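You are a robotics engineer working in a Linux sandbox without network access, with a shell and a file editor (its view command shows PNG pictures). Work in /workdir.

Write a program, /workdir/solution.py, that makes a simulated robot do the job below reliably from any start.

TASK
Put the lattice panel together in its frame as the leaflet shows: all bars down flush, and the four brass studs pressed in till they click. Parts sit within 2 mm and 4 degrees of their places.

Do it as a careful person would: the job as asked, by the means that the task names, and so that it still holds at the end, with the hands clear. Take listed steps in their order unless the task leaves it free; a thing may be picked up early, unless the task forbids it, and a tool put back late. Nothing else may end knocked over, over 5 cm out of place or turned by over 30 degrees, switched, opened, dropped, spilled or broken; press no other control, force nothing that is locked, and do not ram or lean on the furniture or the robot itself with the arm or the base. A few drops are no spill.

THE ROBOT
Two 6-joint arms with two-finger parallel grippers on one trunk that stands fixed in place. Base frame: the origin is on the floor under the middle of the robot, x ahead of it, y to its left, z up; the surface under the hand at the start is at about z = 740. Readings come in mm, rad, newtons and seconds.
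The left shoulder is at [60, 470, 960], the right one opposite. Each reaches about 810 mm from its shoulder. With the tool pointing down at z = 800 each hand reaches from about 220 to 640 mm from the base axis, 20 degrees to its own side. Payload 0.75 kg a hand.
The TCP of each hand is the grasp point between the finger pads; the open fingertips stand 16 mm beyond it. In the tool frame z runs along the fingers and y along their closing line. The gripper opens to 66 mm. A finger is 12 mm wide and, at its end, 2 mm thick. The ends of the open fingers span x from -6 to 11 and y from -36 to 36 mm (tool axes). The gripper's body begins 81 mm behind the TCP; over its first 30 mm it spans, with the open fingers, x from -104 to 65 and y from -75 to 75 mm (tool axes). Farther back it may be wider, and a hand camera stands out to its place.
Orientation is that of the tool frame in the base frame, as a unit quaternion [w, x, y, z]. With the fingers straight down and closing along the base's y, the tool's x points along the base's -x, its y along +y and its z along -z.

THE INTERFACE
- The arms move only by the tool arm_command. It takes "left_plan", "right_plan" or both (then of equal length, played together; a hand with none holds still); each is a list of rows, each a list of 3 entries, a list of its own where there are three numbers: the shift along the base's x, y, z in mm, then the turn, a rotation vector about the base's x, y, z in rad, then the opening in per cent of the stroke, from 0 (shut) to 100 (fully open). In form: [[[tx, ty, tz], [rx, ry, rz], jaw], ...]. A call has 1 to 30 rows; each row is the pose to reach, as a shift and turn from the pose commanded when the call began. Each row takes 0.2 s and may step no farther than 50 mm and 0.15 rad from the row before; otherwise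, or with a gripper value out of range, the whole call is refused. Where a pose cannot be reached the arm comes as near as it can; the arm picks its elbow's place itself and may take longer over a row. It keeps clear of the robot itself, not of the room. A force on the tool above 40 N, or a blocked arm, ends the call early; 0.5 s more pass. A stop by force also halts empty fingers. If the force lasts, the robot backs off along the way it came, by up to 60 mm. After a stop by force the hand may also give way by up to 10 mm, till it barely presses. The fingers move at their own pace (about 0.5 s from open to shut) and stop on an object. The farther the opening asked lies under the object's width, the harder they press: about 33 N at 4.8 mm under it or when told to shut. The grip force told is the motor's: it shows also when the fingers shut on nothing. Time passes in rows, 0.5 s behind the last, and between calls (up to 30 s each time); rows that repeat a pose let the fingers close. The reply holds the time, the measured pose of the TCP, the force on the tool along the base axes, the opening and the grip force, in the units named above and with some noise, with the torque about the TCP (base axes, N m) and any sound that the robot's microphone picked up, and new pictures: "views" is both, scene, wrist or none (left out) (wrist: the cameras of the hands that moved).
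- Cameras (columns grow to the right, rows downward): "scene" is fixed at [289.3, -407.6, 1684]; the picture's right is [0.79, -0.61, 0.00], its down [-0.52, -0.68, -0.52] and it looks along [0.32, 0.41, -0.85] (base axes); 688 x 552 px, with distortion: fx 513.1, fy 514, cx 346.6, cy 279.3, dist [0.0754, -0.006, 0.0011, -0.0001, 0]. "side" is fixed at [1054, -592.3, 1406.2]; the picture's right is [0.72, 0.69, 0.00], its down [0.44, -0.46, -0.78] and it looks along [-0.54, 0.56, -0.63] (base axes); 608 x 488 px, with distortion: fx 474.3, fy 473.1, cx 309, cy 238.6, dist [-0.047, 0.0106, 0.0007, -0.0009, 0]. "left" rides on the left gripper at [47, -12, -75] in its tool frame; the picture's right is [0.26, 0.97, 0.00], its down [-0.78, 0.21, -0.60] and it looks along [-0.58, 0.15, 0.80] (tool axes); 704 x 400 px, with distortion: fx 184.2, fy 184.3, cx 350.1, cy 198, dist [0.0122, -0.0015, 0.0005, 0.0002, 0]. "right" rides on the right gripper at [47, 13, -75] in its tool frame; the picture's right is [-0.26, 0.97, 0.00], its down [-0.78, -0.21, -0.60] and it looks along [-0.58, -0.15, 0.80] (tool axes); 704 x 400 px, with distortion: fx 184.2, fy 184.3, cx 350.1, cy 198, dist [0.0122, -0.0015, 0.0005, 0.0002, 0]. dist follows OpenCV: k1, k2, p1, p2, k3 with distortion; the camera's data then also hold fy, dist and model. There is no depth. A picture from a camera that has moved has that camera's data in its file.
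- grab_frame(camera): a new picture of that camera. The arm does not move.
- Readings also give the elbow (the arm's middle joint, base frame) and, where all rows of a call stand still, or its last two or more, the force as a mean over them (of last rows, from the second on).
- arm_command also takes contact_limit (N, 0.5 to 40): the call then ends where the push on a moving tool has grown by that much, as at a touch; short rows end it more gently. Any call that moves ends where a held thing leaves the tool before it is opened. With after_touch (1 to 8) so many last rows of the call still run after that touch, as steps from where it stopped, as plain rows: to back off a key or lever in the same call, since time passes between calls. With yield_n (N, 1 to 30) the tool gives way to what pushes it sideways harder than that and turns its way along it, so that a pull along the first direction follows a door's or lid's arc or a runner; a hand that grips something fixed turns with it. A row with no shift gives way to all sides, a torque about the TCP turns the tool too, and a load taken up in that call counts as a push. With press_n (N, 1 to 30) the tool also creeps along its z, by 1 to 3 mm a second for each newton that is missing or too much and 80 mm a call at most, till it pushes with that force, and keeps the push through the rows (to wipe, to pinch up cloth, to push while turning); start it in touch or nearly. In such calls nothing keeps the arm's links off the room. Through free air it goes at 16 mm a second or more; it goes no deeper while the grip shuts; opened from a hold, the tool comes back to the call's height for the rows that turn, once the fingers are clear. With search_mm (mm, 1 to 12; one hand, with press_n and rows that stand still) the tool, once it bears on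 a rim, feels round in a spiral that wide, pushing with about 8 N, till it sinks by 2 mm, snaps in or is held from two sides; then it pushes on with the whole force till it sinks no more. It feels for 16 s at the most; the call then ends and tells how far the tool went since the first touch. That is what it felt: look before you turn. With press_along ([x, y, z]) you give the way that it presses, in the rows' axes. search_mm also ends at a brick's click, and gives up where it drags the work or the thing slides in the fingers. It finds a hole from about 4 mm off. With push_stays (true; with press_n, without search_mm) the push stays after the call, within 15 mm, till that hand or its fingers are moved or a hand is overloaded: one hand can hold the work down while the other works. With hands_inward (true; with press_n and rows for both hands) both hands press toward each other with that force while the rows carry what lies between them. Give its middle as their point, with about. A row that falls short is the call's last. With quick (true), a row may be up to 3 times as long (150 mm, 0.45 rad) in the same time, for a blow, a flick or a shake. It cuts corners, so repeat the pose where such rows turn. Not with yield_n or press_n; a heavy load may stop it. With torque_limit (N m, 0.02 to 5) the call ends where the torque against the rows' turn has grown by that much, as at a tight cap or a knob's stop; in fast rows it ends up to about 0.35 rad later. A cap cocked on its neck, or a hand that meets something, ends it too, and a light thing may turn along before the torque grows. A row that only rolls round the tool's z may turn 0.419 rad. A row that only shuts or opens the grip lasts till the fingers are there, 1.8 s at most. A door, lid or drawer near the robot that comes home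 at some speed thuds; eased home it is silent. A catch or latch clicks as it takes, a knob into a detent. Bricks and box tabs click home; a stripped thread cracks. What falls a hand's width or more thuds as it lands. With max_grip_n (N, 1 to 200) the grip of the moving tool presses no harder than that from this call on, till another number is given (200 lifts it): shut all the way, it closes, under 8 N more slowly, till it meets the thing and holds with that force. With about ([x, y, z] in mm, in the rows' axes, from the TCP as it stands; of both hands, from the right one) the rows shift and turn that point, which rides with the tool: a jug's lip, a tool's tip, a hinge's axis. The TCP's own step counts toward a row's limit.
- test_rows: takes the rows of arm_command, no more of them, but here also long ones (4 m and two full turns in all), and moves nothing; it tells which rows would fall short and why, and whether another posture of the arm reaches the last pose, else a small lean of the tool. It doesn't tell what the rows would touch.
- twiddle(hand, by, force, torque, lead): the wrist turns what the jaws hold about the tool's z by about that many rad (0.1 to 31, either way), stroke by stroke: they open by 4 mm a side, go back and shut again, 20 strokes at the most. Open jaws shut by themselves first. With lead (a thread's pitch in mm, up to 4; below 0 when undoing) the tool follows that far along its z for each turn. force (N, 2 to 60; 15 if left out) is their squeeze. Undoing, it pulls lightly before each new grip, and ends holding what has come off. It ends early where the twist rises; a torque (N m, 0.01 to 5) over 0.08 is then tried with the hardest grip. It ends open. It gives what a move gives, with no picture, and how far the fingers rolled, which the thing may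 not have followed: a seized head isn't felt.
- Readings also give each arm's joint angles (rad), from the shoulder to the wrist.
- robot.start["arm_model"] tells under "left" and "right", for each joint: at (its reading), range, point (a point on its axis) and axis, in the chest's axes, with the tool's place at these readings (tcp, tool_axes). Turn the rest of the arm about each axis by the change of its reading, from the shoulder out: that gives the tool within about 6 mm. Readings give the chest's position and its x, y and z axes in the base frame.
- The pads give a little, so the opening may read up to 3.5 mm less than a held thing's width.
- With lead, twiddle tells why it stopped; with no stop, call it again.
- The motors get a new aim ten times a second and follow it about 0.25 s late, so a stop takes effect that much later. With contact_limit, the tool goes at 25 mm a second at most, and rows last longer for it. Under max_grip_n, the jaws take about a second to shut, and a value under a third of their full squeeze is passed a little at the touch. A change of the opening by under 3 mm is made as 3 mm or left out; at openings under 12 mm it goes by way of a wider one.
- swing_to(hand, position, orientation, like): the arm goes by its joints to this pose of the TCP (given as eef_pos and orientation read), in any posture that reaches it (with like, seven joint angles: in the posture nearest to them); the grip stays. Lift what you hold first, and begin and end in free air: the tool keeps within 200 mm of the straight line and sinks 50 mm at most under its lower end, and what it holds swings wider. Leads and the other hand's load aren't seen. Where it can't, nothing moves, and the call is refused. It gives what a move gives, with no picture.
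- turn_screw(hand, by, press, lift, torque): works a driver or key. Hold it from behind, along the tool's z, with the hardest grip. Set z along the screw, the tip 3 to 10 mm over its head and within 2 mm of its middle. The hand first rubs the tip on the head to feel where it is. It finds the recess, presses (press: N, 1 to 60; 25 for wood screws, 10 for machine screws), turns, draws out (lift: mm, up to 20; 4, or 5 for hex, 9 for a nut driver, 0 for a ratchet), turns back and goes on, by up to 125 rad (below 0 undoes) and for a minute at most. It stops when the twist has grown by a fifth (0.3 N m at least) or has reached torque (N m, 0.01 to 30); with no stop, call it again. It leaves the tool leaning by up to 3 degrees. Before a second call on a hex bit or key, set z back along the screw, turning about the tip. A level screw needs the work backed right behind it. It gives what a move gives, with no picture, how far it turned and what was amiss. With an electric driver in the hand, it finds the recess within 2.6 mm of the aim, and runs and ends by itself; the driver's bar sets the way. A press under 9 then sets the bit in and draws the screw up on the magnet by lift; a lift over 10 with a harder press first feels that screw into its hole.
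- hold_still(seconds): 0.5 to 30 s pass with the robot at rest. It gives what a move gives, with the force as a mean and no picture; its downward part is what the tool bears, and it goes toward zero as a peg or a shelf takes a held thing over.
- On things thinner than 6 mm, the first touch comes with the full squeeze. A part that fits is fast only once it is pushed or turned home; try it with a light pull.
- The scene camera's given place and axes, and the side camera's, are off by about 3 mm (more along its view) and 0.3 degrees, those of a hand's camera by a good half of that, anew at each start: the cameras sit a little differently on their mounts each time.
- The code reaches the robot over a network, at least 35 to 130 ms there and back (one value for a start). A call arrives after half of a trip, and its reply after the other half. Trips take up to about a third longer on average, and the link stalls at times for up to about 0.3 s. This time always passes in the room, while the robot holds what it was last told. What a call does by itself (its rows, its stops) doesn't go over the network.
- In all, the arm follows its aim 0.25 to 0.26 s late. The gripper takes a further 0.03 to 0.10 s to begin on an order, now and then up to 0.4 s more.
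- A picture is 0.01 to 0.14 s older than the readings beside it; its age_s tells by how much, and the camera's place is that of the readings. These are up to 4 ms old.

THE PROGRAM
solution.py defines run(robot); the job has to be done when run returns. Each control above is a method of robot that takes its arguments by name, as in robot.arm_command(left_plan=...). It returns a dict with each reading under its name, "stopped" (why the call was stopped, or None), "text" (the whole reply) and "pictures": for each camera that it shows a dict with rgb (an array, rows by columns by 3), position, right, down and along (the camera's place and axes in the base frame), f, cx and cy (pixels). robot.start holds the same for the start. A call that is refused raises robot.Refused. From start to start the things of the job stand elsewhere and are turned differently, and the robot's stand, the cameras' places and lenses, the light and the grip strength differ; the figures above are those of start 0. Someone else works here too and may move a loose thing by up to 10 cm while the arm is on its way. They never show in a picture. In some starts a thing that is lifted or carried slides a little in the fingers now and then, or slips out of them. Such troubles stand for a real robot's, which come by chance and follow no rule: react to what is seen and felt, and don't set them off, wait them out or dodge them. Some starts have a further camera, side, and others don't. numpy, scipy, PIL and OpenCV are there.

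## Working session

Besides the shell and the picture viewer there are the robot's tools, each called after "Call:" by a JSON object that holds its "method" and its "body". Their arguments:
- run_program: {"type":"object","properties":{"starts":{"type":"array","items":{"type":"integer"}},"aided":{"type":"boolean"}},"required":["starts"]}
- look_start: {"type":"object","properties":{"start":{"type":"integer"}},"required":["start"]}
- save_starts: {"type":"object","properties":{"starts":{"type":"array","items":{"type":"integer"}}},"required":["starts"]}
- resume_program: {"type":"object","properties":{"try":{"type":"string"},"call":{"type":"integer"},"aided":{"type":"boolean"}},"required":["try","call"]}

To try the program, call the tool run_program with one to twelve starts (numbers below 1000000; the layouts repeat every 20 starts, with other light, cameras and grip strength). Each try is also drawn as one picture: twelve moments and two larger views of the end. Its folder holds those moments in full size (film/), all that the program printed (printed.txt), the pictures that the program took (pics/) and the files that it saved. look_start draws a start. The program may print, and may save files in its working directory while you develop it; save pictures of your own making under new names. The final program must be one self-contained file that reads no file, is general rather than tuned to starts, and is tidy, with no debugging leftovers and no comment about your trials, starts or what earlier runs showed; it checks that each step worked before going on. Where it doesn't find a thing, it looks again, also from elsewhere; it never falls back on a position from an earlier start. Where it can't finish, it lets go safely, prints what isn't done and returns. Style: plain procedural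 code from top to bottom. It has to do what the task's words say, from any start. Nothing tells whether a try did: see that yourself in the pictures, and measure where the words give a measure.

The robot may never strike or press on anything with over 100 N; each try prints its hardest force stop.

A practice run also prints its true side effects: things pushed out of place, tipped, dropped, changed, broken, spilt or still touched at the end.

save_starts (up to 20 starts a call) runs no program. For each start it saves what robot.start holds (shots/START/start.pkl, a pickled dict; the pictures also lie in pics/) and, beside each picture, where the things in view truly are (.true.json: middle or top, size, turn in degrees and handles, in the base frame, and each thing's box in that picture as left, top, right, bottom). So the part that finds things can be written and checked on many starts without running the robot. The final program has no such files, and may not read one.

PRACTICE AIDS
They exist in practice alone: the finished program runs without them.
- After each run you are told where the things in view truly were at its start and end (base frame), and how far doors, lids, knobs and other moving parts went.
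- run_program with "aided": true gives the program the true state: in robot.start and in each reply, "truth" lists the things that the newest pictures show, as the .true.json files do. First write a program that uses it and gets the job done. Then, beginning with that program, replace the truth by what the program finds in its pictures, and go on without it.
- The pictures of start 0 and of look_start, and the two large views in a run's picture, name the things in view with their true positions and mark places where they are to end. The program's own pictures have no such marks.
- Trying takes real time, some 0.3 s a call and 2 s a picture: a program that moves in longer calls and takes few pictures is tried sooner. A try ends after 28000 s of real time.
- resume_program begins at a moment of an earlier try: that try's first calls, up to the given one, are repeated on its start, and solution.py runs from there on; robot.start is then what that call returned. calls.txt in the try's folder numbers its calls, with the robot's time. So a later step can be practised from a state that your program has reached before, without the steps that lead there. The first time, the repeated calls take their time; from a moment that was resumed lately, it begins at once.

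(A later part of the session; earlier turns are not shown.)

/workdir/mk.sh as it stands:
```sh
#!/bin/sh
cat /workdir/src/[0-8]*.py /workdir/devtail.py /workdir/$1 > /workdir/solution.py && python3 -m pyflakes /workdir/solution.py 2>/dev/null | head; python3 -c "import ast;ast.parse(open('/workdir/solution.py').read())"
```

```bash
cd /workdir && cat src/50_plan.py
```

```text
# ---------------------------------------------------------------- planning

HALF_LENGTH = {"long": INNER[0] + TENON, "short": INNER[1] + TENON, "stud": 0.0}
HOVER = 55.0                    # how high a part is carried over its place
STAND_EDGE = np.array([170.0, 820.0])   # x and z of the front edge of the robot's stand
RELEASE = 3.0                   # how high over its seat a part is let go


def resting(kind, roll=0):
    """The pose of a part that lies on the table, rolled over by so many degrees."""
    pose = pose_of([0, 0, 0], turn(X * np.radians(roll)))
    return raised(pose, TABLE_Z - apply(pose, SHAPES[kind]["points"])[:, 2].min())


def upright(pose):
    return pose[2, 2] > 0.9 and abs(pose[2, 1]) < 0.1


def perched(part):
    """Whether a part is a bar that lies on top of something, if only with one end."""
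    return part["kind"] in ("long", "short") and part["pose"][2, 3] > TABLE_Z + HEIGHT / 2 + 2


def hand_pose(tip, heading, lean, roll=0.0):
    """The tool with its fingertips at tip; they point down, ahead by lean and to the left by roll."""
    axes = turn(UP * heading) @ turn(X * roll) @ turn(-Y * lean) @ np.diag([-1.0, 1.0, -1.0])
    return pose_of(tip - TIP * axes[:, 2], axes)


def hand_points(opening):
    """Points along the fingers and round the gripper's body, in the tool's axes."""
    share = (np.linspace(0, 1, 18) ** 1.6)[:, None, None]
    finger = (FINGER[0][:4] * (1 - share) + FINGER[0][4:] * share).reshape(-1, 3) + [0, opening / 2, 0]
    body, camera = block((-110, -20, 70), (-78, 0, 78), (-78,)), block((65,), (-25, 25), (-63,))
    return np.vstack([finger, finger * [1, -1, 1], body, camera])


def outline_points(kind):
    shape = SHAPES[kind]
    low, high = shape["low"].min(0), shape["high"].max(0)
    return block(np.linspace(low[0], high[0], 2 + int(high[0] / 6)), (low[1], high[1]), (low[2], high[2]))


def axis_points(part, beyond=0):
    half = HALF_LENGTH[part["kind"]] + beyond
    return apply(part["pose"], np.linspace(-X, X, 1 + int(half)) * half)


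def clearance(points, things):
    """The least distance from the points to any of the things."""
    least = 50.0
    for thing in things:
        low, high = SHAPES[thing["kind"]]["low"], SHAPES[thing["kind"]]["high"]
        local = apply(inverse(thing["pose"]), points)
        local = local[np.all((local > low.min(0) - least) & (local < high.max(0) + least), axis=1), None]
        if len(local):
            least = min(least, np.linalg.norm(np.maximum(low - local, local - high).clip(0), axis=2).min())
    return least


def hold_of(taking, pose, opening, width, across, pads, cost):
    """A way to hold a part, in the part's axes.

    The tool stands at taking, so wide open, before it shuts, and at pose once it holds; the pads then lie
    width apart along across, and pads is the point between them.
    """
    return {"take": taking, "pose": pose, "opening": opening, "width": width, "across": across, "pads": pads,
            "cost": cost}


def lean_cost(lean):
    return ((lean - 0.3) / 0.3) ** 2


def side_holds(rolls, depth, costs):
    """Holds across a bar at one of its teeth, which cost more or less from the near end to the far one.

    A rolled hand tips the bar over to itself as it shuts.
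    """
    holds = []
    for k, heading, lean, roll in product(range(-2, 3), (0, np.pi), np.radians(range(0, 41, 5)), np.radians(rolls)):
        ahead, c, s = np.cos(heading), np.cos(roll), abs(np.sin(roll))
        middle = X * (PITCH * k + ahead * (2.4 + 10 * np.sin(lean)))
        tip, opening = middle + UP * (HEIGHT / 2 - depth + 7 * np.sin(lean)), 25.0
        taking = pose = hand_pose(tip, heading, lean)
        if roll:
            side = Y * ahead * np.sign(roll)
            normal = side * c + UP * s
            lower = middle - side * (WIDTH / 2 + 2) + UP * (HEIGHT / 2 - depth + 2 * s + 7 * np.sin(lean) * c)
            opening = WIDTH / 2 * c + HEIGHT / 2 * s + 3 - lower @ normal
            taking = hand_pose(lower + normal * opening / 2, heading, lean, roll)
            pose = hand_pose(tip + UP * 10 * s, heading, lean)
        cost = costs[2 + round(k * ahead)] + lean_cost(lean) + (roll / 0.25) ** 2 + 2 * bool(roll)
        holds.append(hold_of(taking, pose, opening, WIDTH, Y, X * PITCH * k, cost))
    return holds


def tooth_holds():
    """Holds along a long bar, with a finger in the notch on either side of a tooth."""
    holds = []
    for k, heading, lean in product(range(-2, 3), (np.pi / 2, -np.pi / 2), np.radians(range(10, 41, 5))):
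        tip = X * PITCH * k + Y * np.sin(heading) * (1 + 7 * np.cos(lean)) + UP * (1.5 + 7 * np.sin(lean))
        pose, cost = hand_pose(tip, heading, lean), 3 + 0.4 * k * k + lean_cost(lean)
        holds.append(hold_of(pose, pose, TOOTH + 6, TOOTH, X, X * PITCH * k + UP * 6, cost))
    return holds


def head_holds():
    """Holds on the head of a stud from all sides. Up to a lean of 60 degrees the fingers leave its underside free."""
    holds, leans = [], [*range(-170, -40, 10), *range(-40, 60, 5), *range(60, 181, 10)]
    for heading, lean in product(np.radians(range(0, 360, 15)), np.radians(leans)):
        pose = hand_pose(UP * 5, heading, lean) @ pose_of([-2, 0, 4])
        if abs(lean) < 1.1:
            pose = raised(pose, 2 - apply(pose, FINGER[0][:4])[:, 2].min())
        cost = min(lean_cost(lean), 5 + abs(lean))
        holds.append(hold_of(pose, pose, 2 * HEAD_RADIUS + 9, 2 * HEAD_RADIUS, pose[:3, 1], UP * 6, cost))
    return holds


def turning_holds(out):
    """Holds on a tooth of a fallen bar, whose teeth point to out: from all sides, but clear of the bar's back."""
    holds, blade = [], np.linspace(FINGER[0][:4], FINGER[0][4:], 140).reshape(-1, 3) * [1, 0, 1]
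    leans = np.radians(range(-170, 181, 10))
    for k, heading, lean, depth in product(range(-2, 3), (np.pi / 2, -np.pi / 2), leans, (3, -3)):
        pads = X * PITCH * k + 6 * out
        pose = hand_pose(pads, heading, lean) @ pose_of([-2, 0, depth])
        points = apply(pose, blade)
        if pose[:3, 2] @ out < 0.7:
            pose = pose_of(out * max(0, 1 - (points[np.abs(points[:, 1]) < WIDTH / 2 + 1] @ out).min())) @ pose
            holds.append(hold_of(pose, pose, TOOTH + 6, TOOTH, X, pads, 3 + 0.6 * k * k - 0.4 * depth))
    return holds


def fetching_holds(kind, roll, height):
    """Holds from above on a part that lies rolled over, with the fingertips this high over the table."""
    holds, rest = [], resting(kind, roll)
    sides, steps = apply(rest, SHAPES[kind]["points"])[:, 1], range(-2, 3) if HALF_LENGTH[kind] else [0]
    for k, heading, lean in product(steps, (0, np.pi), np.radians((10, 25, 35, 45))):
        tip = [PITCH * k + np.cos(heading) * (2.4 + 7 * np.sin(lean)), (sides.min() + sides.max()) / 2,
               TABLE_Z + height + 7 * np.sin(lean)]
        pose = inverse(rest) @ hand_pose(tip, heading, lean)
        cost = (4 if HALF_LENGTH[kind] else 12) + 0.6 * k * k + lean_cost(lean)
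        holds.append(hold_of(pose, pose, np.ptp(sides) + 10, np.ptp(sides), rest[1, :3], X * PITCH * k, cost))
    return holds


# Holds that serve to seat a part, further ones that serve only to move a bar, and those for a fallen part.
HOLDS = {"long": side_holds([0], 21, (1, 0.3, 0, 1.3, 3)) + tooth_holds(),
         "short": side_holds([0], 17, (0, 3, 3, 4, 5)), "stud": head_holds()}
ROUGH_HOLDS = {kind: side_holds([-35, -25, -15, 0, 15, 25, 35], 21, (1, 0.3, 0, 1.3, 3)) for kind in ("long", "short")}
FALLEN_HOLDS = {"long": turning_holds(UP) + fetching_holds("long", 90, 3) + fetching_holds("long", 180, 11),
                "short": turning_holds(-UP) + fetching_holds("short", 90, 3) + fetching_holds("short", 180, 11),
                "stud": HOLDS["stud"] + fetching_holds("stud", STUD_TILT, 1.5)}

# How far rolled over a fallen part is let go on the table, in degrees, and what that costs. It then tips on by itself.
BAR_TUMBLES = {10: 20, 20: 22, 90: 50, 105: 53, 135: 55, 180: 80}
TUMBLES = {"long": BAR_TUMBLES, "short": BAR_TUMBLES, "stud": {STUD_TILT: 20, 90: 35, 105: 45, 180: 80}}


def strain(arm, tool, things, opening):
    """What it costs to work at this pose of the tool: little when it is well in reach and clear of the things."""
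    shoulder = arm["points"][1] + arm["errors"][6:9]
    stretch = max(length(tool[:3, 3] + UP * rise - tool[:3, 2] * arm["forearm"] - shoulder) for rise in (0, HOVER))
    joints = solve(arm, tool) if stretch < 592 else None
    if joints is None or joints[4] < 0.3 or abs(joints[5]) > 2.6:
        return np.inf
    points = apply(tool, hand_points(opening))
    room = min(clearance(points, things), 5 * (points[:, 2].min() - TABLE_Z), -oversteps(things, points)[1] - 20)
    if room < 0.5:
        return np.inf
    return (max(0, stretch - 567) / 7) ** 2 + max(0, 5 - room) + 6 * max(0, 0.6 - joints[4]) + 0.1 * joints[5] ** 2


def best_carry(arms, things, part, places, holds):
    """The cheapest way for one hand to take the part to one of the places: (cost, arm, hold, place)."""
    others = without(things, part)
    best, least = (np.inf, None, None, None), min([np.inf] + [extra for extra, _ in places])
    for hold, arm in product(sorted(holds, key=lambda hold: hold["cost"]), arms):
        if hold["cost"] + least < best[0]:
            cost = hold["cost"] + strain(arm, part["pose"] @ hold["take"], others, hold["opening"])
            for extra, place in places:
                if cost + extra < best[0]:
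                    total = cost + extra + strain(arm, raised(place, RELEASE) @ hold["pose"], others, hold["width"] + 7)
                    best = (total, arm, hold, place) if total < best[0] else best
    return best


def turned_ways(kind, place, cost=0.0):
    """All the ways round that a part may lie at a place, each with a cost."""
    yaws = np.radians(range(0, 360, 15 if kind == "stud" else 180))
    return [(cost, nudged(place, np.r_[0, 0, 0, UP * yaw])) for yaw in yaws]


def slots_of(frame, kind):
    """The seats of this kind of part; those of the short bars from the middle outward."""
    if kind == "long":
        return [frame @ pose_of(Y * y) for y in LONG_PLACES]
    if kind == "short":
        return [frame @ flat_pose(x, 0, 0, np.pi / 2) for x in SHORT_PLACES[[3, 2, 1, 0, 4, 5]]]
    return [frame @ pose_of(corner) for corner in block(*[(half, -half) for half in INNER + RAIL / 2], (HEIGHT / 2,))]


def table_places(things, part, roll=0):
    """Free places on the table between the robot and the frame, for a part that is rolled over by so many degrees."""
    kind, ground = part["kind"], raised(things[0]["pose"], -things[0]["pose"][2, 3])
    places = [ground @ pose_of([x, -INNER[1] - RAIL - gap, 0]) @ resting(kind, roll)
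              for gap in (55, 90, 125, 160) for x in (0, 50, -50, 100)]
    free = [place for place in places if clearance(apply(place, outline_points(kind)), without(things, part)) > 22]
    return free[:10 if roll else 4]


def relay_places(things, part):
    """Free places to stand a part on its way: a stud in a hole, a bar on the table."""
    if part["kind"] != "stud":
        return table_places(things, part)
    holes, others = slots_of(things[0]["pose"], "stud"), without(things[1:], part)
    return [hole for hole in holes if clearance(apply(hole, [UP * HEAD_HEIGHT / 2]), others) > 5]


def plan_carry(arms, things, part, slot):
    """The next carry on a part's way to its slot: (cost, arm, hold, place, last).

    It goes straight there or to a relay; a fallen part may first have to be turned over on the table.
    """
    kind, others = part["kind"], without(things, part)
    best = (np.inf, None, None, None, False)
    if kind == "stud" or upright(part["pose"]):
        best = best_carry(arms, things, part, turned_ways(kind, slot), HOLDS[kind]) + (True,)
        onward = []
        for place in relay_places(things, part) if best[0] > 9 else []:
            cost = best_carry(arms, others, {"pose": place}, turned_ways(kind, slot), HOLDS[kind])[0]
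            onward += turned_ways(kind, place, 6 + cost)
        relay = best_carry(arms, things, part, onward, HOLDS[kind] + ROUGH_HOLDS.get(kind, [])) + (False,)
        best = relay if relay[0] < best[0] else best
    if best[0] > 30 and not upright(part["pose"]):
        onward = [way for roll, cost in TUMBLES[kind].items()
                  for rank, place in enumerate(table_places(things, part, roll))
                  for way in turned_ways(kind, place, cost + 0.3 * rank)]
        tumble = best_carry(arms, things, part, onward, FALLEN_HOLDS[kind]) + (False,)
        best = tumble if tumble[0] < best[0] else best
    return best


# ---------------------------------------------------------------- travelling

# How far up and how far back toward the shoulder the hand may go round, the shortest ways first.
DETOURS = sorted(product((0, 25, 55, 90, 150), (0, 40, -40, 80, 130, 200)), key=lambda way: way[0] + 0.4 * abs(way[1]))


def withdrawn(arm, tool, rise, back):
    toward = (arm["points"][1] - tool[:3, 3]) * [1, 0.5, 0]
    return pose_of(tool[:3, 3] + UP * rise + toward * back / length(toward), tool[:3, :3])


def oversteps(things, points):
    """How far points lie too low over the parts, too near the stand, and too near the leaflet behind the frame."""
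    _, y, z = apply(inverse(things[0]["pose"]), points).T if things else np.zeros((3, 1))
    return np.array([TABLE_Z + HOVER - 10 - points[:, 2].min(), (STAND_EDGE - points[:, [0, 2]]).min(1).max() + 25,
                     (y - 0.35 * z).max() - INNER[1] - RAIL - 8])


def drawn_back(things, tool, points):
    """The tool shifted toward the robot till these points of it lie in front of the leaflet; None if they do."""
    too_far = oversteps(things, apply(tool, points))[2]
    return pose_of(-too_far * things[0]["pose"][:3, 1]) @ tool if too_far > 3 else None


def travel(arm, things, goal, opening=None):
    """Go to a pose over the table by a way on which the hand and its load stay clear. Tells whether it got there.

    Beside the leaflet it doesn't swing, but goes straight in and out.
    """
    load = [apply(thing["grip"], outline_points(thing["kind"])) for thing in things if thing["state"] == "held"]
    points = np.vstack([hand_points(STROKE)] + load)
    too_low = oversteps(things, apply(tool_pose(arm), points))[0]
    if too_low > 2:
        move(arm, raised(tool_pose(arm), too_low + 8), speed=15)
    way_out, way_in = drawn_back(things, tool_pose(arm), points), drawn_back(things, goal, points)
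    if way_out is not None and not move(arm, way_out, speed=20):
        return False
    ends = tool_pose(arm), goal if way_in is None else way_in
    allowed = np.max([oversteps(things, apply(pose, points)) for pose in ends], axis=0).clip(0) + 3
    for rise, back in DETOURS:
        goals = [withdrawn(arm, pose, rise, back) for pose in ends] * bool(rise or back) + [ends[1]]
        goals = [pose for pose in goals if pose is ends[1] or solve(arm, pose) is not None]
        for path in (path_through(arm, goals), [solve(arm, pose) for pose in goals]):
            if path and path[-1] is not None:
                legs = zip([arm["joints"]] + path, path)
                way = np.vstack([np.linspace(a, b, 3 + int(12 * np.abs(b - a).max())) for a, b in legs])
                if all(np.all(oversteps(things, apply(tool_pose(arm, joints), points)) < allowed) for joints in way):
                    return drive(arm, path, opening=opening) and (way_in is None or move(arm, goal, speed=20))
    return False


def park(arm, things):
    """Fold the arm away over the stand, where it hides the least of the table."""
    shoulder = arm["points"][1]
    heading = -np.sign(shoulder[1]) * np.radians(60)
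    rest = hand_pose(np.r_[shoulder[:2], STAND_EDGE[1] + 90] + turn(UP * heading) @ X * 190, heading, 0.0)
    return length(difference(tool_pose(arm), rest)[:3]) < 40 or travel(arm, things, rest)


def make_way(arms, things, busy=None):
    """Park all arms but the busy one. Tells whether they are parked."""
    return all([park(arm, things) for arm in arms if arm is not busy])
```

```bash
cd /workdir && cat src/55_find.py
```

```text
# ---------------------------------------------------------------- finding things

CELL = 2.0
AREA = np.dstack(np.meshgrid(np.arange(170, 900, CELL), np.arange(-600, 640, CELL)))    # the table within reach
COUNTS = {"long": len(LONG_PLACES), "short": len(SHORT_PLACES), "stud": len(HOLDER_PLACES)}
SPINE = {"long": -HEIGHT / 4, "short": HEIGHT / 4}      # the middle of the side of a bar that has no notches
TOP_TONES = {"frame": (-0.2, 0.48), "long": (0.15, 0.7), "short": (0.55, 0.38)}
ON_TABLE = spread_in(np.eye(3), (3, 3, 0, 0, 0, 0.03))

# Where the left hand looks round from: its fingertips from the frame's middle, its heading and its lean in degrees.
VIEWS = ((-120, 110, 130, -30, 10), (-60, 100, 75, -90, 25), (-60, 220, 75, -10, 25), (-150, 330, 170, 0, 10),
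         (-300, 130, 170, -20, 0))


def brass_of(camera):
    """The pixels that show brass, which is yellower than any of the woods, or a highlight on it."""
    red, green, blue = camera["image"].transpose(2, 0, 1)
    yellow = green - blue - 0.6 * (red - green).clip(0) > 0.068 * (red + green + blue + 0.3)
    highlight = (green > camera["glare"][1] * 0.93) & (cv2.dilate(yellow.astype(np.uint8), np.ones((7, 7))) > 0)
    return ((yellow | highlight) & ~camera["hidden"]).astype(np.float32)


def likeness(camera, kind, level):
    """For each cell of the area: how much the picture shows the colour of this kind at that level."""
    pixels = project(camera, apply(inverse(camera["pose"]), np.dstack([AREA, np.full(AREA.shape[:2], level)])))
    if kind == "stud":
        like = sample(brass_of(camera), pixels)
    else:
        like = np.exp(-0.5 * (((tone(sample(camera["image"], pixels)) - TOP_TONES[kind]) / 0.22) ** 2).sum(2))
    return (like * in_view(camera, pixels)).astype(np.float32)


def top_view(kind, poses):
    """The level of some parts' tops, and weights that count for these tops and against a band round them."""
    reach = int(max(np.abs(apply(pose, SHAPES[kind]["points"])[:, :2]).sum(1).max() for pose in poses) / CELL) + 7
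    cells, depth = CELL * np.arange(-reach, reach + 1), 12 if kind == "stud" else 2
    far = cast(UP * (TABLE_Z + 1e4), block(cells, cells, (-1e4,)), [{"kind": kind, "pose": pose} for pose in poses])[0]
    heights = 1e4 * (1 - far).reshape(len(cells), -1).T
    top = (heights > heights.max() - depth).astype(np.float32)
    band = cv2.dilate(top, np.ones((11, 11), np.uint8)) - cv2.dilate(top, np.ones((5, 5), np.uint8))
    return TABLE_Z + heights.max() - depth / 3, top / top.sum() - 1.8 * band / band.sum()


def sightings(camera, kind, poses, count):
    """Shifts and turns on the table that bring these parts to where the picture looks most like them: (score, pose)."""
    level, weights = top_view(kind, poses)
    like, middle = likeness(camera, kind, level), (len(weights) - 1) / 2
    best, yaws = np.zeros_like(like), np.zeros_like(like)
    for yaw in np.arange(0, 180 if abs(poses[0][2, 2]) > 0.9 else 360, 2.5):
        turned = cv2.warpAffine(weights, cv2.getRotationMatrix2D((middle, middle), -yaw, 1), weights.shape)
        score = cv2.filter2D(like, -1, turned, borderType=cv2.BORDER_CONSTANT)
        yaws[score > best], best = yaw, np.maximum(best, score)
    peaks = np.argwhere((best > 0.25) & (best == cv2.dilate(best, np.ones((9, 9), np.uint8))))
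    peaks = sorted(map(tuple, peaks), key=lambda peak: -best[peak])[:count]
    return [(best[peak], flat_pose(*AREA[peak], 0, np.radians(yaws[peak]))) for peak in peaks]


def missing(things, kind):
    return COUNTS[kind] - len(of_kind(things, kind))


def find_frame(camera, things):
    """Put the frame first among the things, its y pointing away from the robot."""
    for _, place in sightings(camera, "frame", [resting("frame")], 3):
        pose = place @ resting("frame") @ flat_pose(0, 0, 0, np.pi * (place[0, 1] < 0))
        frame = refit(camera, [], {"kind": "frame", "state": "fixed"}, [pose], ON_TABLE)
        if frame["match"] > 0.45:
            things.append(frame)
            return


def holes_of(holder):
    return [holder @ pose_of(X * x) for x in HOLDER_PLACES]


def find_holder(camera, things):
    """Find the holder by the row of studs that stand in it."""
    top = pose_of(UP * (TABLE_Z + HOLDER_HEIGHT))
    for score, place in sightings(camera, "stud", holes_of(top), 1):
        guesses = [nudged(place @ top, np.r_[shift, 0, 0, 0]) for shift in block((-7, 0, 7), (-7, 0, 7), (0,))]
        holder = refit(camera, things, {"kind": "holder", "state": "loose"}, guesses, ON_TABLE, (3, 2, 2))
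        if score > 0.45 and holder["match"] > 0.45:
            things += [holder] + [{"kind": "stud", "state": "loose", "pose": hole} for hole in holes_of(holder["pose"])]


def ray_at(camera, ray, level):
    return camera["pose"][:3, 3] + ray * (level - camera["pose"][2, 3]) / ray[2]


def ground_under(things, points):
    """The level of the highest surface at each of the points."""
    eye = points.mean(0) + UP * 1e5
    return eye[2] + cast(eye, points - eye, things)[0] * (points[:, 2] - eye[2])


def come_to_rest(camera, things, kind, pose):
    """The pose of a bar that the camera sees as this level one, once it has tipped on the things as far as it can."""
    over_ground = pose[2, 3] - apply(pose, outline_points(kind))[:, 2].min()
    ends = axis_points({"kind": kind, "pose": pose}, -4)[[0, -1]]
    shares, slopes = np.linspace(-1, 1, 100), np.arange(-40, 41)
    for _ in range(2):
        middles = (ground_under(things, np.linspace(*ends, len(shares))) - np.outer(slopes, shares)).max(1)
        levels = middles.min() + over_ground + slopes[middles.argmin()] * shares[[0, -1]]
        ends = np.array([ray_at(camera, end - camera["pose"][:3, 3], level) for end, level in zip(ends, levels)])
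    way = (ends[1] - ends[0]) / length(ends[1] - ends[0])
    return pose_of(ends.mean(0), turn(np.cross(pose[:3, 0], way)) @ pose[:3, :3])


def slanted(slot, half, heights, shift=0.0):
    """A bar over its slot with its two ends (at -half and at half) at these heights, shifted along itself."""
    return slot @ pose_of([shift, 0, np.mean(heights)], turn(Y * np.arcsin((heights[0] - heights[1]) / (2 * half))))


def ways_in(slot, kind):
    """The poses of a bar in this slot, with either end down in its pocket or caught on top of it."""
    return [slanted(slot, HALF_LENGTH[kind], heights) for heights in product((0, HEIGHT / 2), repeat=2)]


def same_bar(camera, bar, other):
    """Whether the camera sees much of a bar where it sees the other."""
    eye = camera["pose"][:3, 3]
    return np.mean(cast(eye, axis_points(bar) - eye, [other])[1] == 0) > 0.3


def find_bars(camera, things, kind):
    """Add the bars that are not known yet: upright on the table, unless another way to lie suits clearly better."""
    camera = dict(camera, hidden=camera["hidden"].copy())
    for bar in of_kind(things, kind):
        hide(camera, apply(bar["pose"], outline_points(kind)), 0)
    guesses = []
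    for roll, rise in product((0, 90, 180), (0, HEIGHT / 2, HEIGHT)):
        level = raised(resting(kind, roll), rise)
        for _, place in sightings(camera, kind, [level], 8 if rise else 14):
            rest = come_to_rest(camera, things, kind, place @ level)
            guesses += [rest] * bool(abs(rest[2, 3] - level[2, 3]) < 8)
            for slot in slots_of(things[0]["pose"], kind) if roll == rise == 0 else []:
                if length(difference(place, slot)[:2]) < 12 and abs(place[:3, 0] @ slot[:3, 1]) < 0.06:
                    guesses += ways_in(slot, kind)
    bars = [refit(camera, things, {"kind": kind, "state": "loose"}, [guess], ON_TABLE, (3, 2, 2)) for guess in guesses]
    for bar in sorted(bars, key=lambda bar: -support(bar) - 0.05 * upright(bar["pose"]) + 0.03 * perched(bar)):
        if missing(things, kind) and bar["match"] > 0.55 and bar["seen"] > 25:
            if not any(same_bar(camera, bar, other) for other in of_kind(things, kind)):
                things.append(bar)


def find_all(camera, things):
    """Add whatever the picture shows of the frame, the holder and the bars that are not known yet."""
    if not things:
        find_frame(camera, things)
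    if things and not of_kind(things, "holder"):
        find_holder(camera, things)
    for kind in ("short", "long"):
        if things and missing(things, kind):
            find_bars(camera, things, kind)


def off_ray(camera, ray, pose):
    """How far the head of a stud at this pose is from a ray of the camera."""
    return length(np.cross(apply(pose, UP * HEAD_HEIGHT / 2) - camera["pose"][:3, 3], ray)) / length(ray)


def across_ray(camera, ray):
    """Two steps across the ray that each move it by a millimetre near the table."""
    return np.linalg.svd(ray[None])[2][1:] * ray[2] / (TABLE_Z + 15 - camera["pose"][2, 3])


def stray_brass(camera, things):
    """Rays to the brass patches of a stud's size that no known stud accounts for, the fullest first."""
    lens, found = np.vstack([np.c_[np.diag(camera["focal"]), camera["centre"]], UP]), []
    patches = cv2.morphologyEx(brass_of(camera).astype(np.uint8), cv2.MORPH_OPEN, np.ones((3, 3)))
    for outline in cv2.findContours(patches, cv2.RETR_EXTERNAL, cv2.CHAIN_APPROX_NONE)[0]:
        rays = cv2.undistortPoints(outline.astype(float), lens, np.array(camera["dist"]))
        rays = cv2.convertPointsToHomogeneous(rays)[:, 0]
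        rays = rays @ camera["pose"][:3, :3].T / np.linalg.norm(rays, axis=1)[:, None]
        ray = (rays.min(0) + rays.max(0)) / 2
        spot = ray_at(camera, ray, TABLE_Z + 15)[:2]
        narrow, wide = sorted(cv2.minAreaRect((rays @ np.linalg.pinv(across_ray(camera, ray))).astype(np.float32))[1])
        known = any(off_ray(camera, ray, stud["pose"]) < 14 for stud in of_kind(things, "stud"))
        in_reach = ray[2] < 0 and np.all((spot > AREA[0, 0]) & (spot < AREA[-1, -1]))
        if in_reach and 7 < narrow and wide < 45 and not known:
            found.append((-narrow, tuple(ray)))
    return [np.array(ray) for _, ray in sorted(found)]


def stud_guesses(camera, things, ray):
    """The ways a stud may lie along the ray: on the table or on top of a thing."""
    rests = [flat_pose(0, 0, 0, yaw) @ resting("stud", roll)
             for roll in (STUD_TILT, 90) for yaw in np.radians(range(0, 360, 20))] + [resting("stud", 180)]
    guesses = []
    for rise in (0, HOLDER_HEIGHT, HEIGHT):
        spot = ray_at(camera, ray, TABLE_Z + rise + HEAD_RADIUS)
        if np.any(np.abs(ground_under(things, spot + block((-5, 0, 5), (-5, 0, 5), (0,))) - TABLE_Z - rise) < 2):
            guesses += [pose_of(np.r_[spot[:2] - 3 * rest[:2, 2], rise]) @ rest for rest in rests]
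    return guesses


def brass_cover(camera, things, stud):
    """How well the outline of a stud, which is not among the things, agrees with the brass pixels round it: 0 to 1."""
    eye, steps = camera["pose"][:3, 3], np.arange(-24, 25)
    ray = apply(stud["pose"], UP * HEAD_HEIGHT / 4) - eye
    rays = ray + block(steps, steps, (0,))[:, :2] @ np.linalg.svd(ray[None])[2][1:]
    pixels = project(camera, rays @ camera["pose"][:3, :3])
    expected, shown = cast(eye, rays, [stud] + things)[1] == 0, sample(brass_of(camera), pixels[None])[0]
    both = np.array([expected, shown]) * in_view(camera, pixels)
    return both.min(0).sum() / max(both.max(0).sum(), 1)


def stud_near(camera, things, spot, believed=()):
    """The unknown stud that a close picture shows near the spot, or None. Its outline must cover the brass pixels."""
    rays = [ray for ray in stray_brass(camera, things) if off_ray(camera, ray, pose_of(spot)) < 45]
    if not rays:
        return None
    ray, best = rays[0], (0.62, None)
    holes = slots_of(things[0]["pose"], "stud")
    holes += [hole for holder in of_kind(things, "holder") for hole in holes_of(holder["pose"])]
    standing = spread_in(np.eye(3), (1, 1, 2, 0, 0, 0))
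    guesses = [(0.12, raised(hole, PROUD / 2), standing) for hole in holes if off_ray(camera, ray, hole) < 8]
    guesses += [(0.03, pose, LYING_STUD) for pose in believed]
    guesses += [(0, pose, LYING_STUD) for pose in stud_guesses(camera, things, ray)]
    for favour, guess, spread in guesses:
        stud = refit(camera, things, {"kind": "stud", "state": "loose"}, [guess], spread, (5, 3, 2, 2))
        score = favour + brass_cover(camera, things, stud)
        best = (score, stud) if score > best[0] else best
    return best[1]


def viewpoints(arm, things):
    """Poses of the tool from which its camera overlooks the frame and the table on its own side."""
    side = np.sign(arm["points"][1][1])
    middle = things[0]["pose"][:3, 3] if things else np.r_[AREA.mean((0, 1)), TABLE_Z]
    return [hand_pose(middle + [x, side * y, z], side * np.radians(heading), np.radians(lean))
            for x, y, z, heading, lean in VIEWS]


def displaced(camera, things, thing):
    """Whether the picture shows bare table along the top of a loose bar."""
    if thing["kind"] not in SPINE or thing["state"] != "loose":
        return False
    eye, up = camera["pose"][:3, 3], thing["pose"][:3, 2]
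    points = axis_points(thing) + up * [1, 1, 0] * SPINE[thing["kind"]] + UP * (WIDTH / 2 + 3 * abs(up[2]))
    pixels = project(camera, apply(inverse(camera["pose"]), points))
    rgb = sample(camera["image"], pixels[None])[0]
    brightness, redness = tone(rgb).T
    bare = (np.abs(brightness) < 0.35) & (redness < 0.15) & np.all(rgb < camera["glare"], axis=1)
    return np.sum(bare & (cast(eye, points - eye, things)[1] >= 0) & in_view(camera, pixels)) > 6


def search(arms, things, camera):
    """Add the things that the picture shows; where it hints at a stud, look there closely."""
    find_all(camera, things)
    for hint in stray_brass(camera, things)[:3] if of_kind(things, "holder") else []:
        spot = ray_at(camera, hint, TABLE_Z + 15)
        if missing(things, "stud"):
            arm, _ = reach_over(arms, things, [spot + UP * 20, spot + UP * 35 - X * 50], STROKE)
            stud = arm and stud_near(look(arm, things), things, spot)
            things += [stud] if stud else []


def hide_arm(camera, arm):
    """Mark what an arm and its hand hide from a fixed camera."""
    tool = tool_pose(arm)
    places = forward(arm, arm["joints"] + arm["errors"][:6])[2] + arm["errors"][6:9]
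    for link, radius in ((places[[1, 2]], 65), (places[[2, 4]], 55), ([places[4], apply(tool, -80 * UP)], 50)):
        hide(camera, np.vstack([end + radius * lathe([(0.5, -0.9), (1, 0), (0.5, 0.9)], 8) for end in link]), 3)
    hide(camera, apply(tool, hand_points(arm["gap"])), 3)


def survey(arms, things):
    """Check the things in the fixed camera's picture, and find those that are not known."""
    make_way(arms, things)
    camera = camera_of(arms[0]["robot"].grab_frame(camera="scene")["pictures"]["scene"])
    for arm in arms:
        hide_arm(camera, arm)
    things[:] = [thing for thing in things if not displaced(camera, things, thing)]
    search(arms, things, camera)


def look_round(arms, things):
    """Look with the hands' cameras, while things are missing or an arm has not yet learnt its errors."""
    for arm in arms:
        for view in viewpoints(arm, things):
            wanted = arm["good looks"] < 3 or any(missing(things, kind) for kind in COUNTS)
            if wanted and make_way(arms, things, arm) and travel(arm, things, view, STROKE / 2):
                search(arms, things, look(arm, things))
```

```bash
cd /workdir && cat src/60_bars.py src/70_studs.py src/80_main.py
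```

```text
# ---------------------------------------------------------------- taking and setting down

def comes_free(arm):
    """Draw the hand up a little. Tells whether it came; if what it holds is stuck, it goes back and pulls no more."""
    start = tool_pose(arm)
    stuck = move(arm, raised(start, 23), speed=12) and tool_pose(arm)[2, 3] < start[2, 3] + 8
    if stuck:
        move(arm, start, speed=12, force=TOUCH)
    return not stuck


def lift(arm):
    """Raise the hand to the carrying height. Tells whether it came free."""
    free = comes_free(arm)
    if free:
        move(arm, raised(tool_pose(arm), HOVER - 23), speed=20)
    return free


def holding(arm, part):
    """Whether the fingers stand as far apart as the part is wide."""
    return abs(arm["gap"] - part["hold"]["width"] + 0.9) < 2.5


def forget(things, part):
    things[:] = without(things, part)


def let_go(arm, part, pose):
    """Open the hand a little and draw it up; out of the notches of a bar that was turned, it first draws back."""
    grip(arm, part["hold"]["width"] + 7)
    if not upright(pose):
        move(arm, tool_pose(arm) @ pose_of(-15 * UP), speed=4, force=TOUCH)
    part.update(state="loose", pose=pose)
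    lift(arm)


def sight(arm, things, part):
    """Look at the part from over it. Tells whether it is found; if not, it is forgotten."""
    believed, camera = part["pose"], look(arm, things)
    if part["kind"] != "stud":
        found = make_sure(camera, things, part) and align(camera, things, part)
    elif upright(believed):
        found = make_sure(camera, things, part)
    else:
        found = stud_near(camera, without(things, part), believed[:3, 3], [part["pose"]])
        part.update(found or {})
    if not found:
        forget(things, part)
    return bool(found)


def hover(arm, things, part, hold):
    """Bring the hand over the part, and again if that lies elsewhere than believed. Tells whether the hand is ready."""
    others = without(things, part)
    for _ in range(3):
        believed = part["pose"]
        over = raised(believed @ hold["take"], HOVER)
        if not (travel(arm, things, over, hold["opening"]) and sight(arm, things, part)):
            return False
        change = difference(part["pose"], believed)
        if length(change[:3]) < 7 and length(change[3:]) < 0.3:
            return True
        if strain(arm, part["pose"] @ hold["take"], others, hold["opening"]) > 6:
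            return False
    return False


def take(arm, things, part, hold):
    """Pick the part up. Tells whether it is now in the hand."""
    if not hover(arm, things, part, hold):
        return False
    place, goal = part["pose"], part["pose"] @ hold["take"]
    above = raised(goal @ pose_of(-8 * UP), 16)
    move(arm, above, speed=25)
    lined_up = settle(arm, above, place, (3, 1.2, 3))
    if lined_up and move(arm, goal, speed=15) and settle(arm, goal, place, (1.2, 1.0, 1.2)):
        grip(arm, 0)
        part.update(hold=hold, grip=inverse(tool_pose(arm)) @ goal @ inverse(hold["pose"]))
        if holding(arm, part):
            part["state"] = "held"
        else:
            grip(arm, hold["opening"])
    if not lift(arm) and part["state"] == "held":
        let_go(arm, part, place)
    return part["state"] == "held" and holding(arm, part)


def squared(pose, hold):
    """A thing's pose in the tool's axes, once the pads have centred it and turned it flat to themselves."""
    across, pads = pose[:3, :3] @ hold["across"], apply(pose, hold["pads"]) * [1, 0, 1]
    spin = np.cross(across, [0, np.sign(across[1]), 0])
    axes = turn(spin * np.arcsin(length(spin)) / (length(spin) + 1e-12)) @ pose[:3, :3]
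    return pose_of(pads - axes @ hold["pads"], axes)


def check_grip(arm, things, part):
    """See how the held part sits in the fingers: it may have slid, and turned between the pads, a stud more freely."""
    camera, others = look(arm, things), without(things, part)
    tool, is_stud = tool_pose(arm), part["kind"] == "stud"
    believed = tool @ squared(part["grip"], part["hold"])
    pads, play = apply(believed, part["hold"]["pads"]), 0.05 if is_stud else 0.035
    aside = np.cross(pads - camera["pose"][:3, 3], tool[:3, 1])
    spread = carried(believed[:3, 3] - pads) @ spread_in(tool[:3, :3], (1.0, 0.3, 1.0, 0.003, 0.6 * play, 0.003))
    best = (0.5 if is_stud else 0.3, believed)
    for slide, angle in product((-3, 0, 3), play * np.arange(-6, 7)):
        guess = pose_of(slide * aside / length(aside)) @ turned_about(believed, pads, tool[:3, 1] * angle)
        found = refit(camera, things, part, [guess], spread, (2, 2, 2) if is_stud else (4, 3, 2))
        slid = length(apply(found["pose"], part["hold"]["pads"]) - pads)
        turned = length(difference(found["pose"], believed)[3:]) / play
        score = brass_cover(camera, others, found) + 0.1 * found["match"] if is_stud else support(found)
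        score -= 0.002 * slid ** 2 + 0.0013 * turned ** 2
        best = (score, found["pose"]) if score > best[0] else best
    part.update(pose=best[1], grip=inverse(tool) @ best[1])


def carry(arm, things, part, place):
    """Bring the held part over the place and see how it sits in the fingers. Tells whether it is there, still held."""
    in_hand = inverse(part["grip"])
    if not (travel(arm, things, raised(place, HOVER) @ in_hand) and holding(arm, part)):
        return False
    move(arm, raised(place, 38) @ in_hand, speed=16)
    check_grip(arm, things, part)
    return holding(arm, part)


def put_down(arm, things, part, place):
    """Set the held part on the table. One that is not upright may tip on, and has to be found again."""
    in_hand = inverse(part["grip"])
    move(arm, raised(place, 12) @ in_hand, speed=20)
    settle(arm, raised(place, 12) @ in_hand, place, (4, 4, 3), HALF_LENGTH[part["kind"]])
    if not (move(arm, raised(place, -1) @ in_hand, speed=6, force=TOUCH) and holding(arm, part)):
        return False
    let_go(arm, part, place)
    if not upright(place):
        forget(things, part)
    return True


# ---------------------------------------------------------------- the bars

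# Heights in a dip: of the leading end at first and once it is in, and of the trailing end meanwhile.
DIPS = {"long": (19, 2, 25), "short": (25, 6, 42)}


def end_offsets(bar, slot):
    """How far aside of its seat and how high over it the two ends of a bar are."""
    return apply(inverse(slot) @ bar["pose"], np.array([-X, X]) * HALF_LENGTH[bar["kind"]])[:, 1:].T


def rocked(arm, tool, pivot, angle):
    """The tool turned by the wrist alone, so that a point in its axes stays where it is."""
    wrist, pivot = apply(tool, [-UP * arm["forearm"], pivot])
    return turned_about(tool, wrist, (pivot - wrist) * angle / length(pivot - wrist))


def dip(arm, bar, slot, sway):
    """Wiggle one end of the bar into its pocket, slide it against the pocket's back and wiggle the other end in.

    A long bar goes in with the end far from the fingers first; a short one with the near end, so that
    the crossings guide the rest of it one after the other.
    """
    half, far = HALF_LENGTH[bar["kind"]], 1 if bar["hold"]["pads"][0] + 20 * bar["hold"]["pose"][0, 0] < 0 else -1
    end, (first, low, high) = far if bar["kind"] == "long" else -far, DIPS[bar["kind"]]
    leading, trailing = apply(bar["grip"], np.array([X, -X]) * end * half)
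    stairs = list(zip(np.linspace(16, 7, 8), sway * np.array([0, 1, -1, 1, -1, 1, -1, 0])))
    push = 2.5 * end * slot[:3, 0]

    def goal(heights, shift):
        return slanted(slot, half, heights[::-end], end * shift) @ inverse(bar["grip"])

    move(arm, goal((first, high + 3), -4), speed=12)
    settle(arm, goal((first, high + 3), -4), slot, (1.5, 1.2, 2.5), half)
    way = [rocked(arm, goal((height, high), -4), trailing, angle) for height, angle in stairs]
    move(arm, *way, goal((low, high), -4), speed=2.4, force=TOUCH)
    move(arm, goal((low, high), 0), speed=2, force=push)
    shift = np.clip(end * (inverse(slot) @ tool_pose(arm) @ bar["grip"])[0, 3], -2, 2)
    way = [rocked(arm, goal((low + 1, height), shift), leading, angle) for height, angle in stairs]
    move(arm, *way, goal((1, 2), shift), speed=2.4, force=push)
    move(arm, goal((0, 0), shift), speed=2, force=TOUCH)


def seat_bar(arm, things, bar, slot):
    """Lower the held bar into its slot. Tells whether both ends have entered; if not, the bar is lifted clear again."""
    for sway in (0.018, -0.024, 0.028):
        dip(arm, bar, slot, sway)
        check_grip(arm, things, bar)
        asides, heights = end_offsets(bar, slot)
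        entered = np.all((heights < 8) | (heights < HEIGHT / 2 - 0.7) & (np.abs(asides) < CHAMFER))
        if holding(arm, bar) and entered or not comes_free(arm):
            return True
        if not holding(arm, bar) or length(difference(bar["grip"], inverse(bar["hold"]["pose"]))[3:]) > 0.1:
            break
    return False


def inspect(arms, things, bar, slot):
    """Look from the side at a bar in or on its slot: the heights of its ends; None if no hand sees it there."""
    spread = spread_in(slot[:3, :3], (0.5, 0.3, 2, 0, 0.015, 0.002))
    for arm in sorted(arms, key=lambda arm: length(difference(tool_pose(arm), slot)[:3])):
        heading = -np.sign(arm["points"][1][1]) * np.radians(50)
        view = hand_pose(slot[:3, 3] + turn(UP * heading) @ [-80, 0, 105], heading, np.radians(35))
        if make_way(arms, things, arm) and travel(arm, things, view):
            found = refit(look(arm, things), things, bar, ways_in(slot, bar["kind"]), spread)
            if found["match"] > 0.45:
                bar["pose"] = found["pose"]
                return end_offsets(bar, slot)[1]
    return None


# ---------------------------------------------------------------- the studs

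# Where the pin is aimed, try after try: ahead of the hole and to its left. A pin that misses slides ahead.
PIN_AIMS = ((-0.7, 0), (-0.7, 0), (-2.0, 0), (-0.7, 1.2), (-0.7, -1.2), (0.7, 0), (-3.2, 0), (2.0, 0))


def righted(arm, things, stud, hole):
    """The axes of the tool that hold the stud as upright over the hole as the arm can; None if it leans too much."""
    planned, others = hole @ stud["hold"]["pose"], without(things, stud)
    spin = difference(hole @ inverse(stud["grip"]), planned)[3:]
    for share in (1, 0.75, 0.5, 0.25, 0):
        tool = turned_about(planned, apply(hole, stud["hold"]["pads"]), share * spin)
        reachable = strain(arm, raised(tool, RELEASE), others, stud["hold"]["width"] + 7) < np.inf
        if reachable and (1 - share) * length(spin) < 0.2:
            return tool[:3, :3]
    return None


def seat_stud(arm, things, stud, hole):
    """Lower the held stud till its pin is in the hole. Tells whether it went in; if not, it is lifted clear again."""
    for ahead, left in PIN_AIMS:
        axes = righted(arm, things, stud, hole)
        if axes is None:
            break
        tip, pads = apply(stud["grip"], [-UP * PIN_LENGTH, stud["hold"]["pads"]]) @ axes.T
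        forward_way = np.cross(axes[:, 1], UP)
        aim = pose_of(hole[:3, 3] + ahead * forward_way + left * axes[:, 1] - tip, axes)
        move(arm, raised(aim, 4), speed=12)
        settle(arm, raised(aim, 4), raised(hole, 4), (0.7, 0.7, 2))
        move(arm, raised(aim, -7), speed=4, force=TOUCH)
        if (tool_pose(arm) @ stud["grip"])[2, 3] - hole[2, 3] < PIN_LENGTH - 3.5:
            move(arm, pose_of(apply(hole, stud["hold"]["pads"] + UP * RELEASE) - pads, axes), speed=4, force=TOUCH)
            if holding(arm, stud) and (tool_pose(arm) @ stud["grip"])[2, 3] - hole[2, 3] < 8:
                return True
        move(arm, raised(aim, 16), speed=8)
        if not holding(arm, stud):
            break
        check_grip(arm, things, stud)
    return False


# ---------------------------------------------------------------- pressing home

def pressing_pose(arm, things, spot):
    """The best pose in which the shut fingertips touch the spot from above: (cost, pose)."""
    ray, best = spot - arm["points"][1], (np.inf, None)
    for lean in np.radians(range(10, 47, 4)):
        pose = hand_pose(spot, np.arctan2(ray[1], ray[0]), lean) @ pose_of(-7 * X)
        cost = strain(arm, raised(pose, 6), things, 0) + (lean / 0.3) ** 2
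        best = (cost, pose) if cost < best[0] else best
    return best


def reach_over(arms, things, spots, opening=0):
    """Bring the fingertips over the first spot that a hand reaches with ease: that arm, and its pose to touch it."""
    choices = []
    for (rank, spot), arm in product(enumerate(spots), arms):
        cost, goal = pressing_pose(arm, things, spot)
        if goal is not None:
            choices.append((cost + 5 * rank, arm, goal))
    for _, arm, goal in sorted(choices, key=lambda choice: choice[0]):
        if make_way(arms, things, arm) and travel(arm, things, raised(goal, 40), opening):
            return arm, goal
    return None, None


def press(arm, goal, forces, rub=0.0):
    """Touch down at the goal and push harder step by step, with the tips kept on the spot. Tells whether it clicked.

    With rub, the tips first go lightly so far to and fro: that frees the end of a bar that is caught on a chamfer.
    """
    clicks, spot, touching = arm["clicks"], apply(goal, UP * TIP), raised(goal, -1)
    if not move(arm, raised(goal, 4), speed=15):
        return False
    settle(arm, raised(goal, 4), pose_of(spot), (1, 1, 2))
    move(arm, touching, speed=3, force=TOUCH)
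    if rub:
        stroke = rub * np.cross(goal[:3, 1], UP)
        move(arm, *[pose_of(way * stroke) @ touching for way in (1, -1, 1, -1, 0)], speed=4, force=-4 * UP)
    joints, back = arm["joints"], np.zeros(3)
    for force in forces:
        push = effort(arm, joints, back - UP * force)
        played = send(arm, [joints - sag(arm, joints) + push + 0.7 * push.clip(-FRICTION, FRICTION)] * 3)
        slip = (apply(tool_pose(arm), UP * TIP) - spot) * [1, 1, 0]
        if arm["clicks"] > clicks or not played or length(slip) > 6:
            break
        back -= 0.8 * slip
    send(arm, [joints - sag(arm, joints)] * 2)
    lift(arm)
    return arm["clicks"] > clicks


def finish_bar(arms, things, bar, slot):
    """See that a bar in its slot is flush, and press its higher end down if it is not. Tells whether it is."""
    for presses in range(4):
        heights = inspect(arms, things, bar, slot)
        if heights is None:
            forget(things, bar)
            return False
        if heights.max() < (3 if presses else 1.8):
            return True
        if presses == 3 or heights.max() > HEIGHT / 2 + 3:
            return False
        way = np.sign(heights[1] - heights[0]) * PITCH * X
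        teeth_in = np.arange(HALF_LENGTH[bar["kind"]] // PITCH, -1, -1)
        arm, goal = reach_over(arms, things, apply(bar["pose"], np.outer(teeth_in, way) + UP * HEIGHT / 2))
        if arm:
            look(arm, things)
            press(arm, goal, (5, 10, 15), rub=8)


def finish_stud(arms, things, stud, hole):
    """Press a stud that stands in its hole till it clicks. Tells whether it is home."""
    for presses in range(3):
        arm, goal = reach_over(arms, things, [apply(hole, UP * (PROUD + HEAD_HEIGHT))])
        if arm is None:
            return False
        guesses = [raised(hole, height) for height in (0, PROUD, 8)]
        found = refit(look(arm, things), things, stud, guesses, spread_in(np.eye(3), (0.3, 0.3, 2, 0, 0, 0)))
        if found["match"] < 0.45:
            forget(things, stud)
            return False
        height = found["pose"][2, 3] - hole[2, 3]
        if presses and height < 0.45 * PROUD or press(arm, raised(goal, max(height - PROUD, 0)), range(8, 41, 4)):
            return True
    return False


# ---------------------------------------------------------------- the job

def steps_of(things):
    """The slots to fill, in order: (kind, slot).

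    A second round over the short bars sees that they are all still flush. The studs go first to the holes
    that are far from them.
    """
    longs, shorts, holes = (slots_of(things[0]["pose"], kind) for kind in ("long", "short", "stud"))
    for stud in of_kind(things, "stud")[-1:]:
        holes.sort(key=lambda hole: -length(hole[:3, 3] - stud["pose"][:3, 3] * [0, 1, 1]))
    rounds = (("long", longs), ("short", shorts), ("short", shorts[::-1]), ("stud", holes))
    return [(kind, slot) for kind, slots in rounds for slot in slots]


def lower_into(arm, things, part, place, last):
    """Set the held part down at the place and let go. Tells whether it got there."""
    if not carry(arm, things, part, place):
        return False
    if part["kind"] == "stud" and upright(place):
        seated, rest = seat_stud(arm, things, part, place), raised(place, PROUD)
    elif last:
        seated, rest = seat_bar(arm, things, part, place), place
    else:
        return put_down(arm, things, part, place)
    if seated:
        let_go(arm, part, rest)
    return seated


def set_aside(arm, things, part, origin):
    """Free the hand of a part that could not be placed: at a relay or where it came from, else laid on the table."""
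    kind, others = part["kind"], without(things, part)

    def cost(place):
        return strain(arm, raised(place, RELEASE) @ inverse(part["grip"]), others, part["hold"]["width"] + 7)

    for spots in (relay_places(things, part) + [origin], table_places(things, part, min(TUMBLES[kind]))):
        places = [min((way for _, way in turned_ways(kind, spot)), key=cost) for spot in spots]
        for place in sorted(places, key=cost)[:2]:
            if cost(place) < np.inf and holding(arm, part) and lower_into(arm, things, part, place, False):
                return
    if holding(arm, part):
        points, drop = apply(tool_pose(arm) @ part["grip"], outline_points(kind)), 0
        while points[:, 2].min() - drop >= TABLE_Z and clearance(points - UP * drop, others) >= 1:
            drop += 1
        move(arm, raised(tool_pose(arm), -drop), speed=8, force=TOUCH)
    let_go(arm, part, tool_pose(arm) @ part["grip"])
    forget(things, part)


def in_the_way(things, part):
    """Whether a part is a bar that lies on the frame, against it or on others."""
    return perched(part) or part["kind"] != "stud" and clearance(axis_points(part), things[:1]) < HEIGHT


def bring(arms, things, kind, slot):
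    """Take a loose part one carry nearer to the slot; one that is in the way goes first."""
    parts = [part for part in of_kind(things, kind) if part["state"] == "loose"]
    parts = [part for part in parts if in_the_way(things, part)] or parts
    plans = [plan_carry(arms, things, part, slot) + (part,) for part in parts]
    _, arm, hold, place, last, part = min(plans + [(1e3, None, None, None, None, None)], key=lambda plan: plan[0])
    if arm is None:
        look_round(arms, things)
    elif make_way(arms, things, arm):
        origin = part["pose"]
        if not (take(arm, things, part, hold) and lower_into(arm, things, part, place, last)):
            hold["cost"] += 1.5
        if part["state"] == "held":
            set_aside(arm, things, part, origin)


def finish(arms, things, kind, slot):
    """If a part lies in the slot, see that it is home there. Tells whether it is."""
    for part in of_kind(things, kind):
        offset = inverse(slot) @ part["pose"]
        if length(offset[:2, 3]) < 5 and offset[2, 2] > 0.95 and (kind == "stud" or abs(offset[0, 0]) > 0.99):
            part["state"] = "loose"
            if (finish_stud if kind == "stud" else finish_bar)(arms, things, part, slot):
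                part.update(state="home", pose=slot)
            return part["state"] == "home"
    return False


def fill(arms, things, kind, slot):
    """Bring a part of this kind home in the slot, carry by carry. Tells whether that was done."""
    for _ in range(14):
        if finish(arms, things, kind, slot):
            return True
        survey(arms, things)
        bring(arms, things, kind, slot)
    return finish(arms, things, kind, slot)


def run(robot):
    """Find the parts, fill the slots one after the other and fold the arms away."""
    arms, things = [arm_of(robot, hand) for hand in HANDS], []
    for arm in arms:
        take_control(arm)
    survey(arms, things)
    look_round(arms, things)
    done = bool(things) and all(fill(arms, things, kind, slot) for kind, slot in steps_of(things))
    make_way(arms, things)
    if done:
        print("Done: all bars are flush and the four studs have clicked.")
    else:
        home = [thing["kind"] for thing in things if thing["state"] == "home"]
        left = [COUNTS[kind] - home.count(kind) for kind in ("long", "short", "stud")]
        print("Not done: {} long bars, {} short bars and {} studs are not home.".format(*left))
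```

```bash
cd /workdir && cp -r src bak/src_045 && ./mk.sh exp22.py && tail -3 solution.py
```

```text
            if not any(t['state']=='home' and length(t['pose'][:3,3]-slot[:3,3])<5 for t in things) and not fill(arms,things,kind,slot): tr('GAVE UP');break
        make_way(arms,things)
    finally: save_all();_pickle.dump(GAPS,open('gaps.pkl','wb'));tr('END call',robot.n,'t %.0f'%robot.t,'cpu %.0f'%_time.process_time())
```

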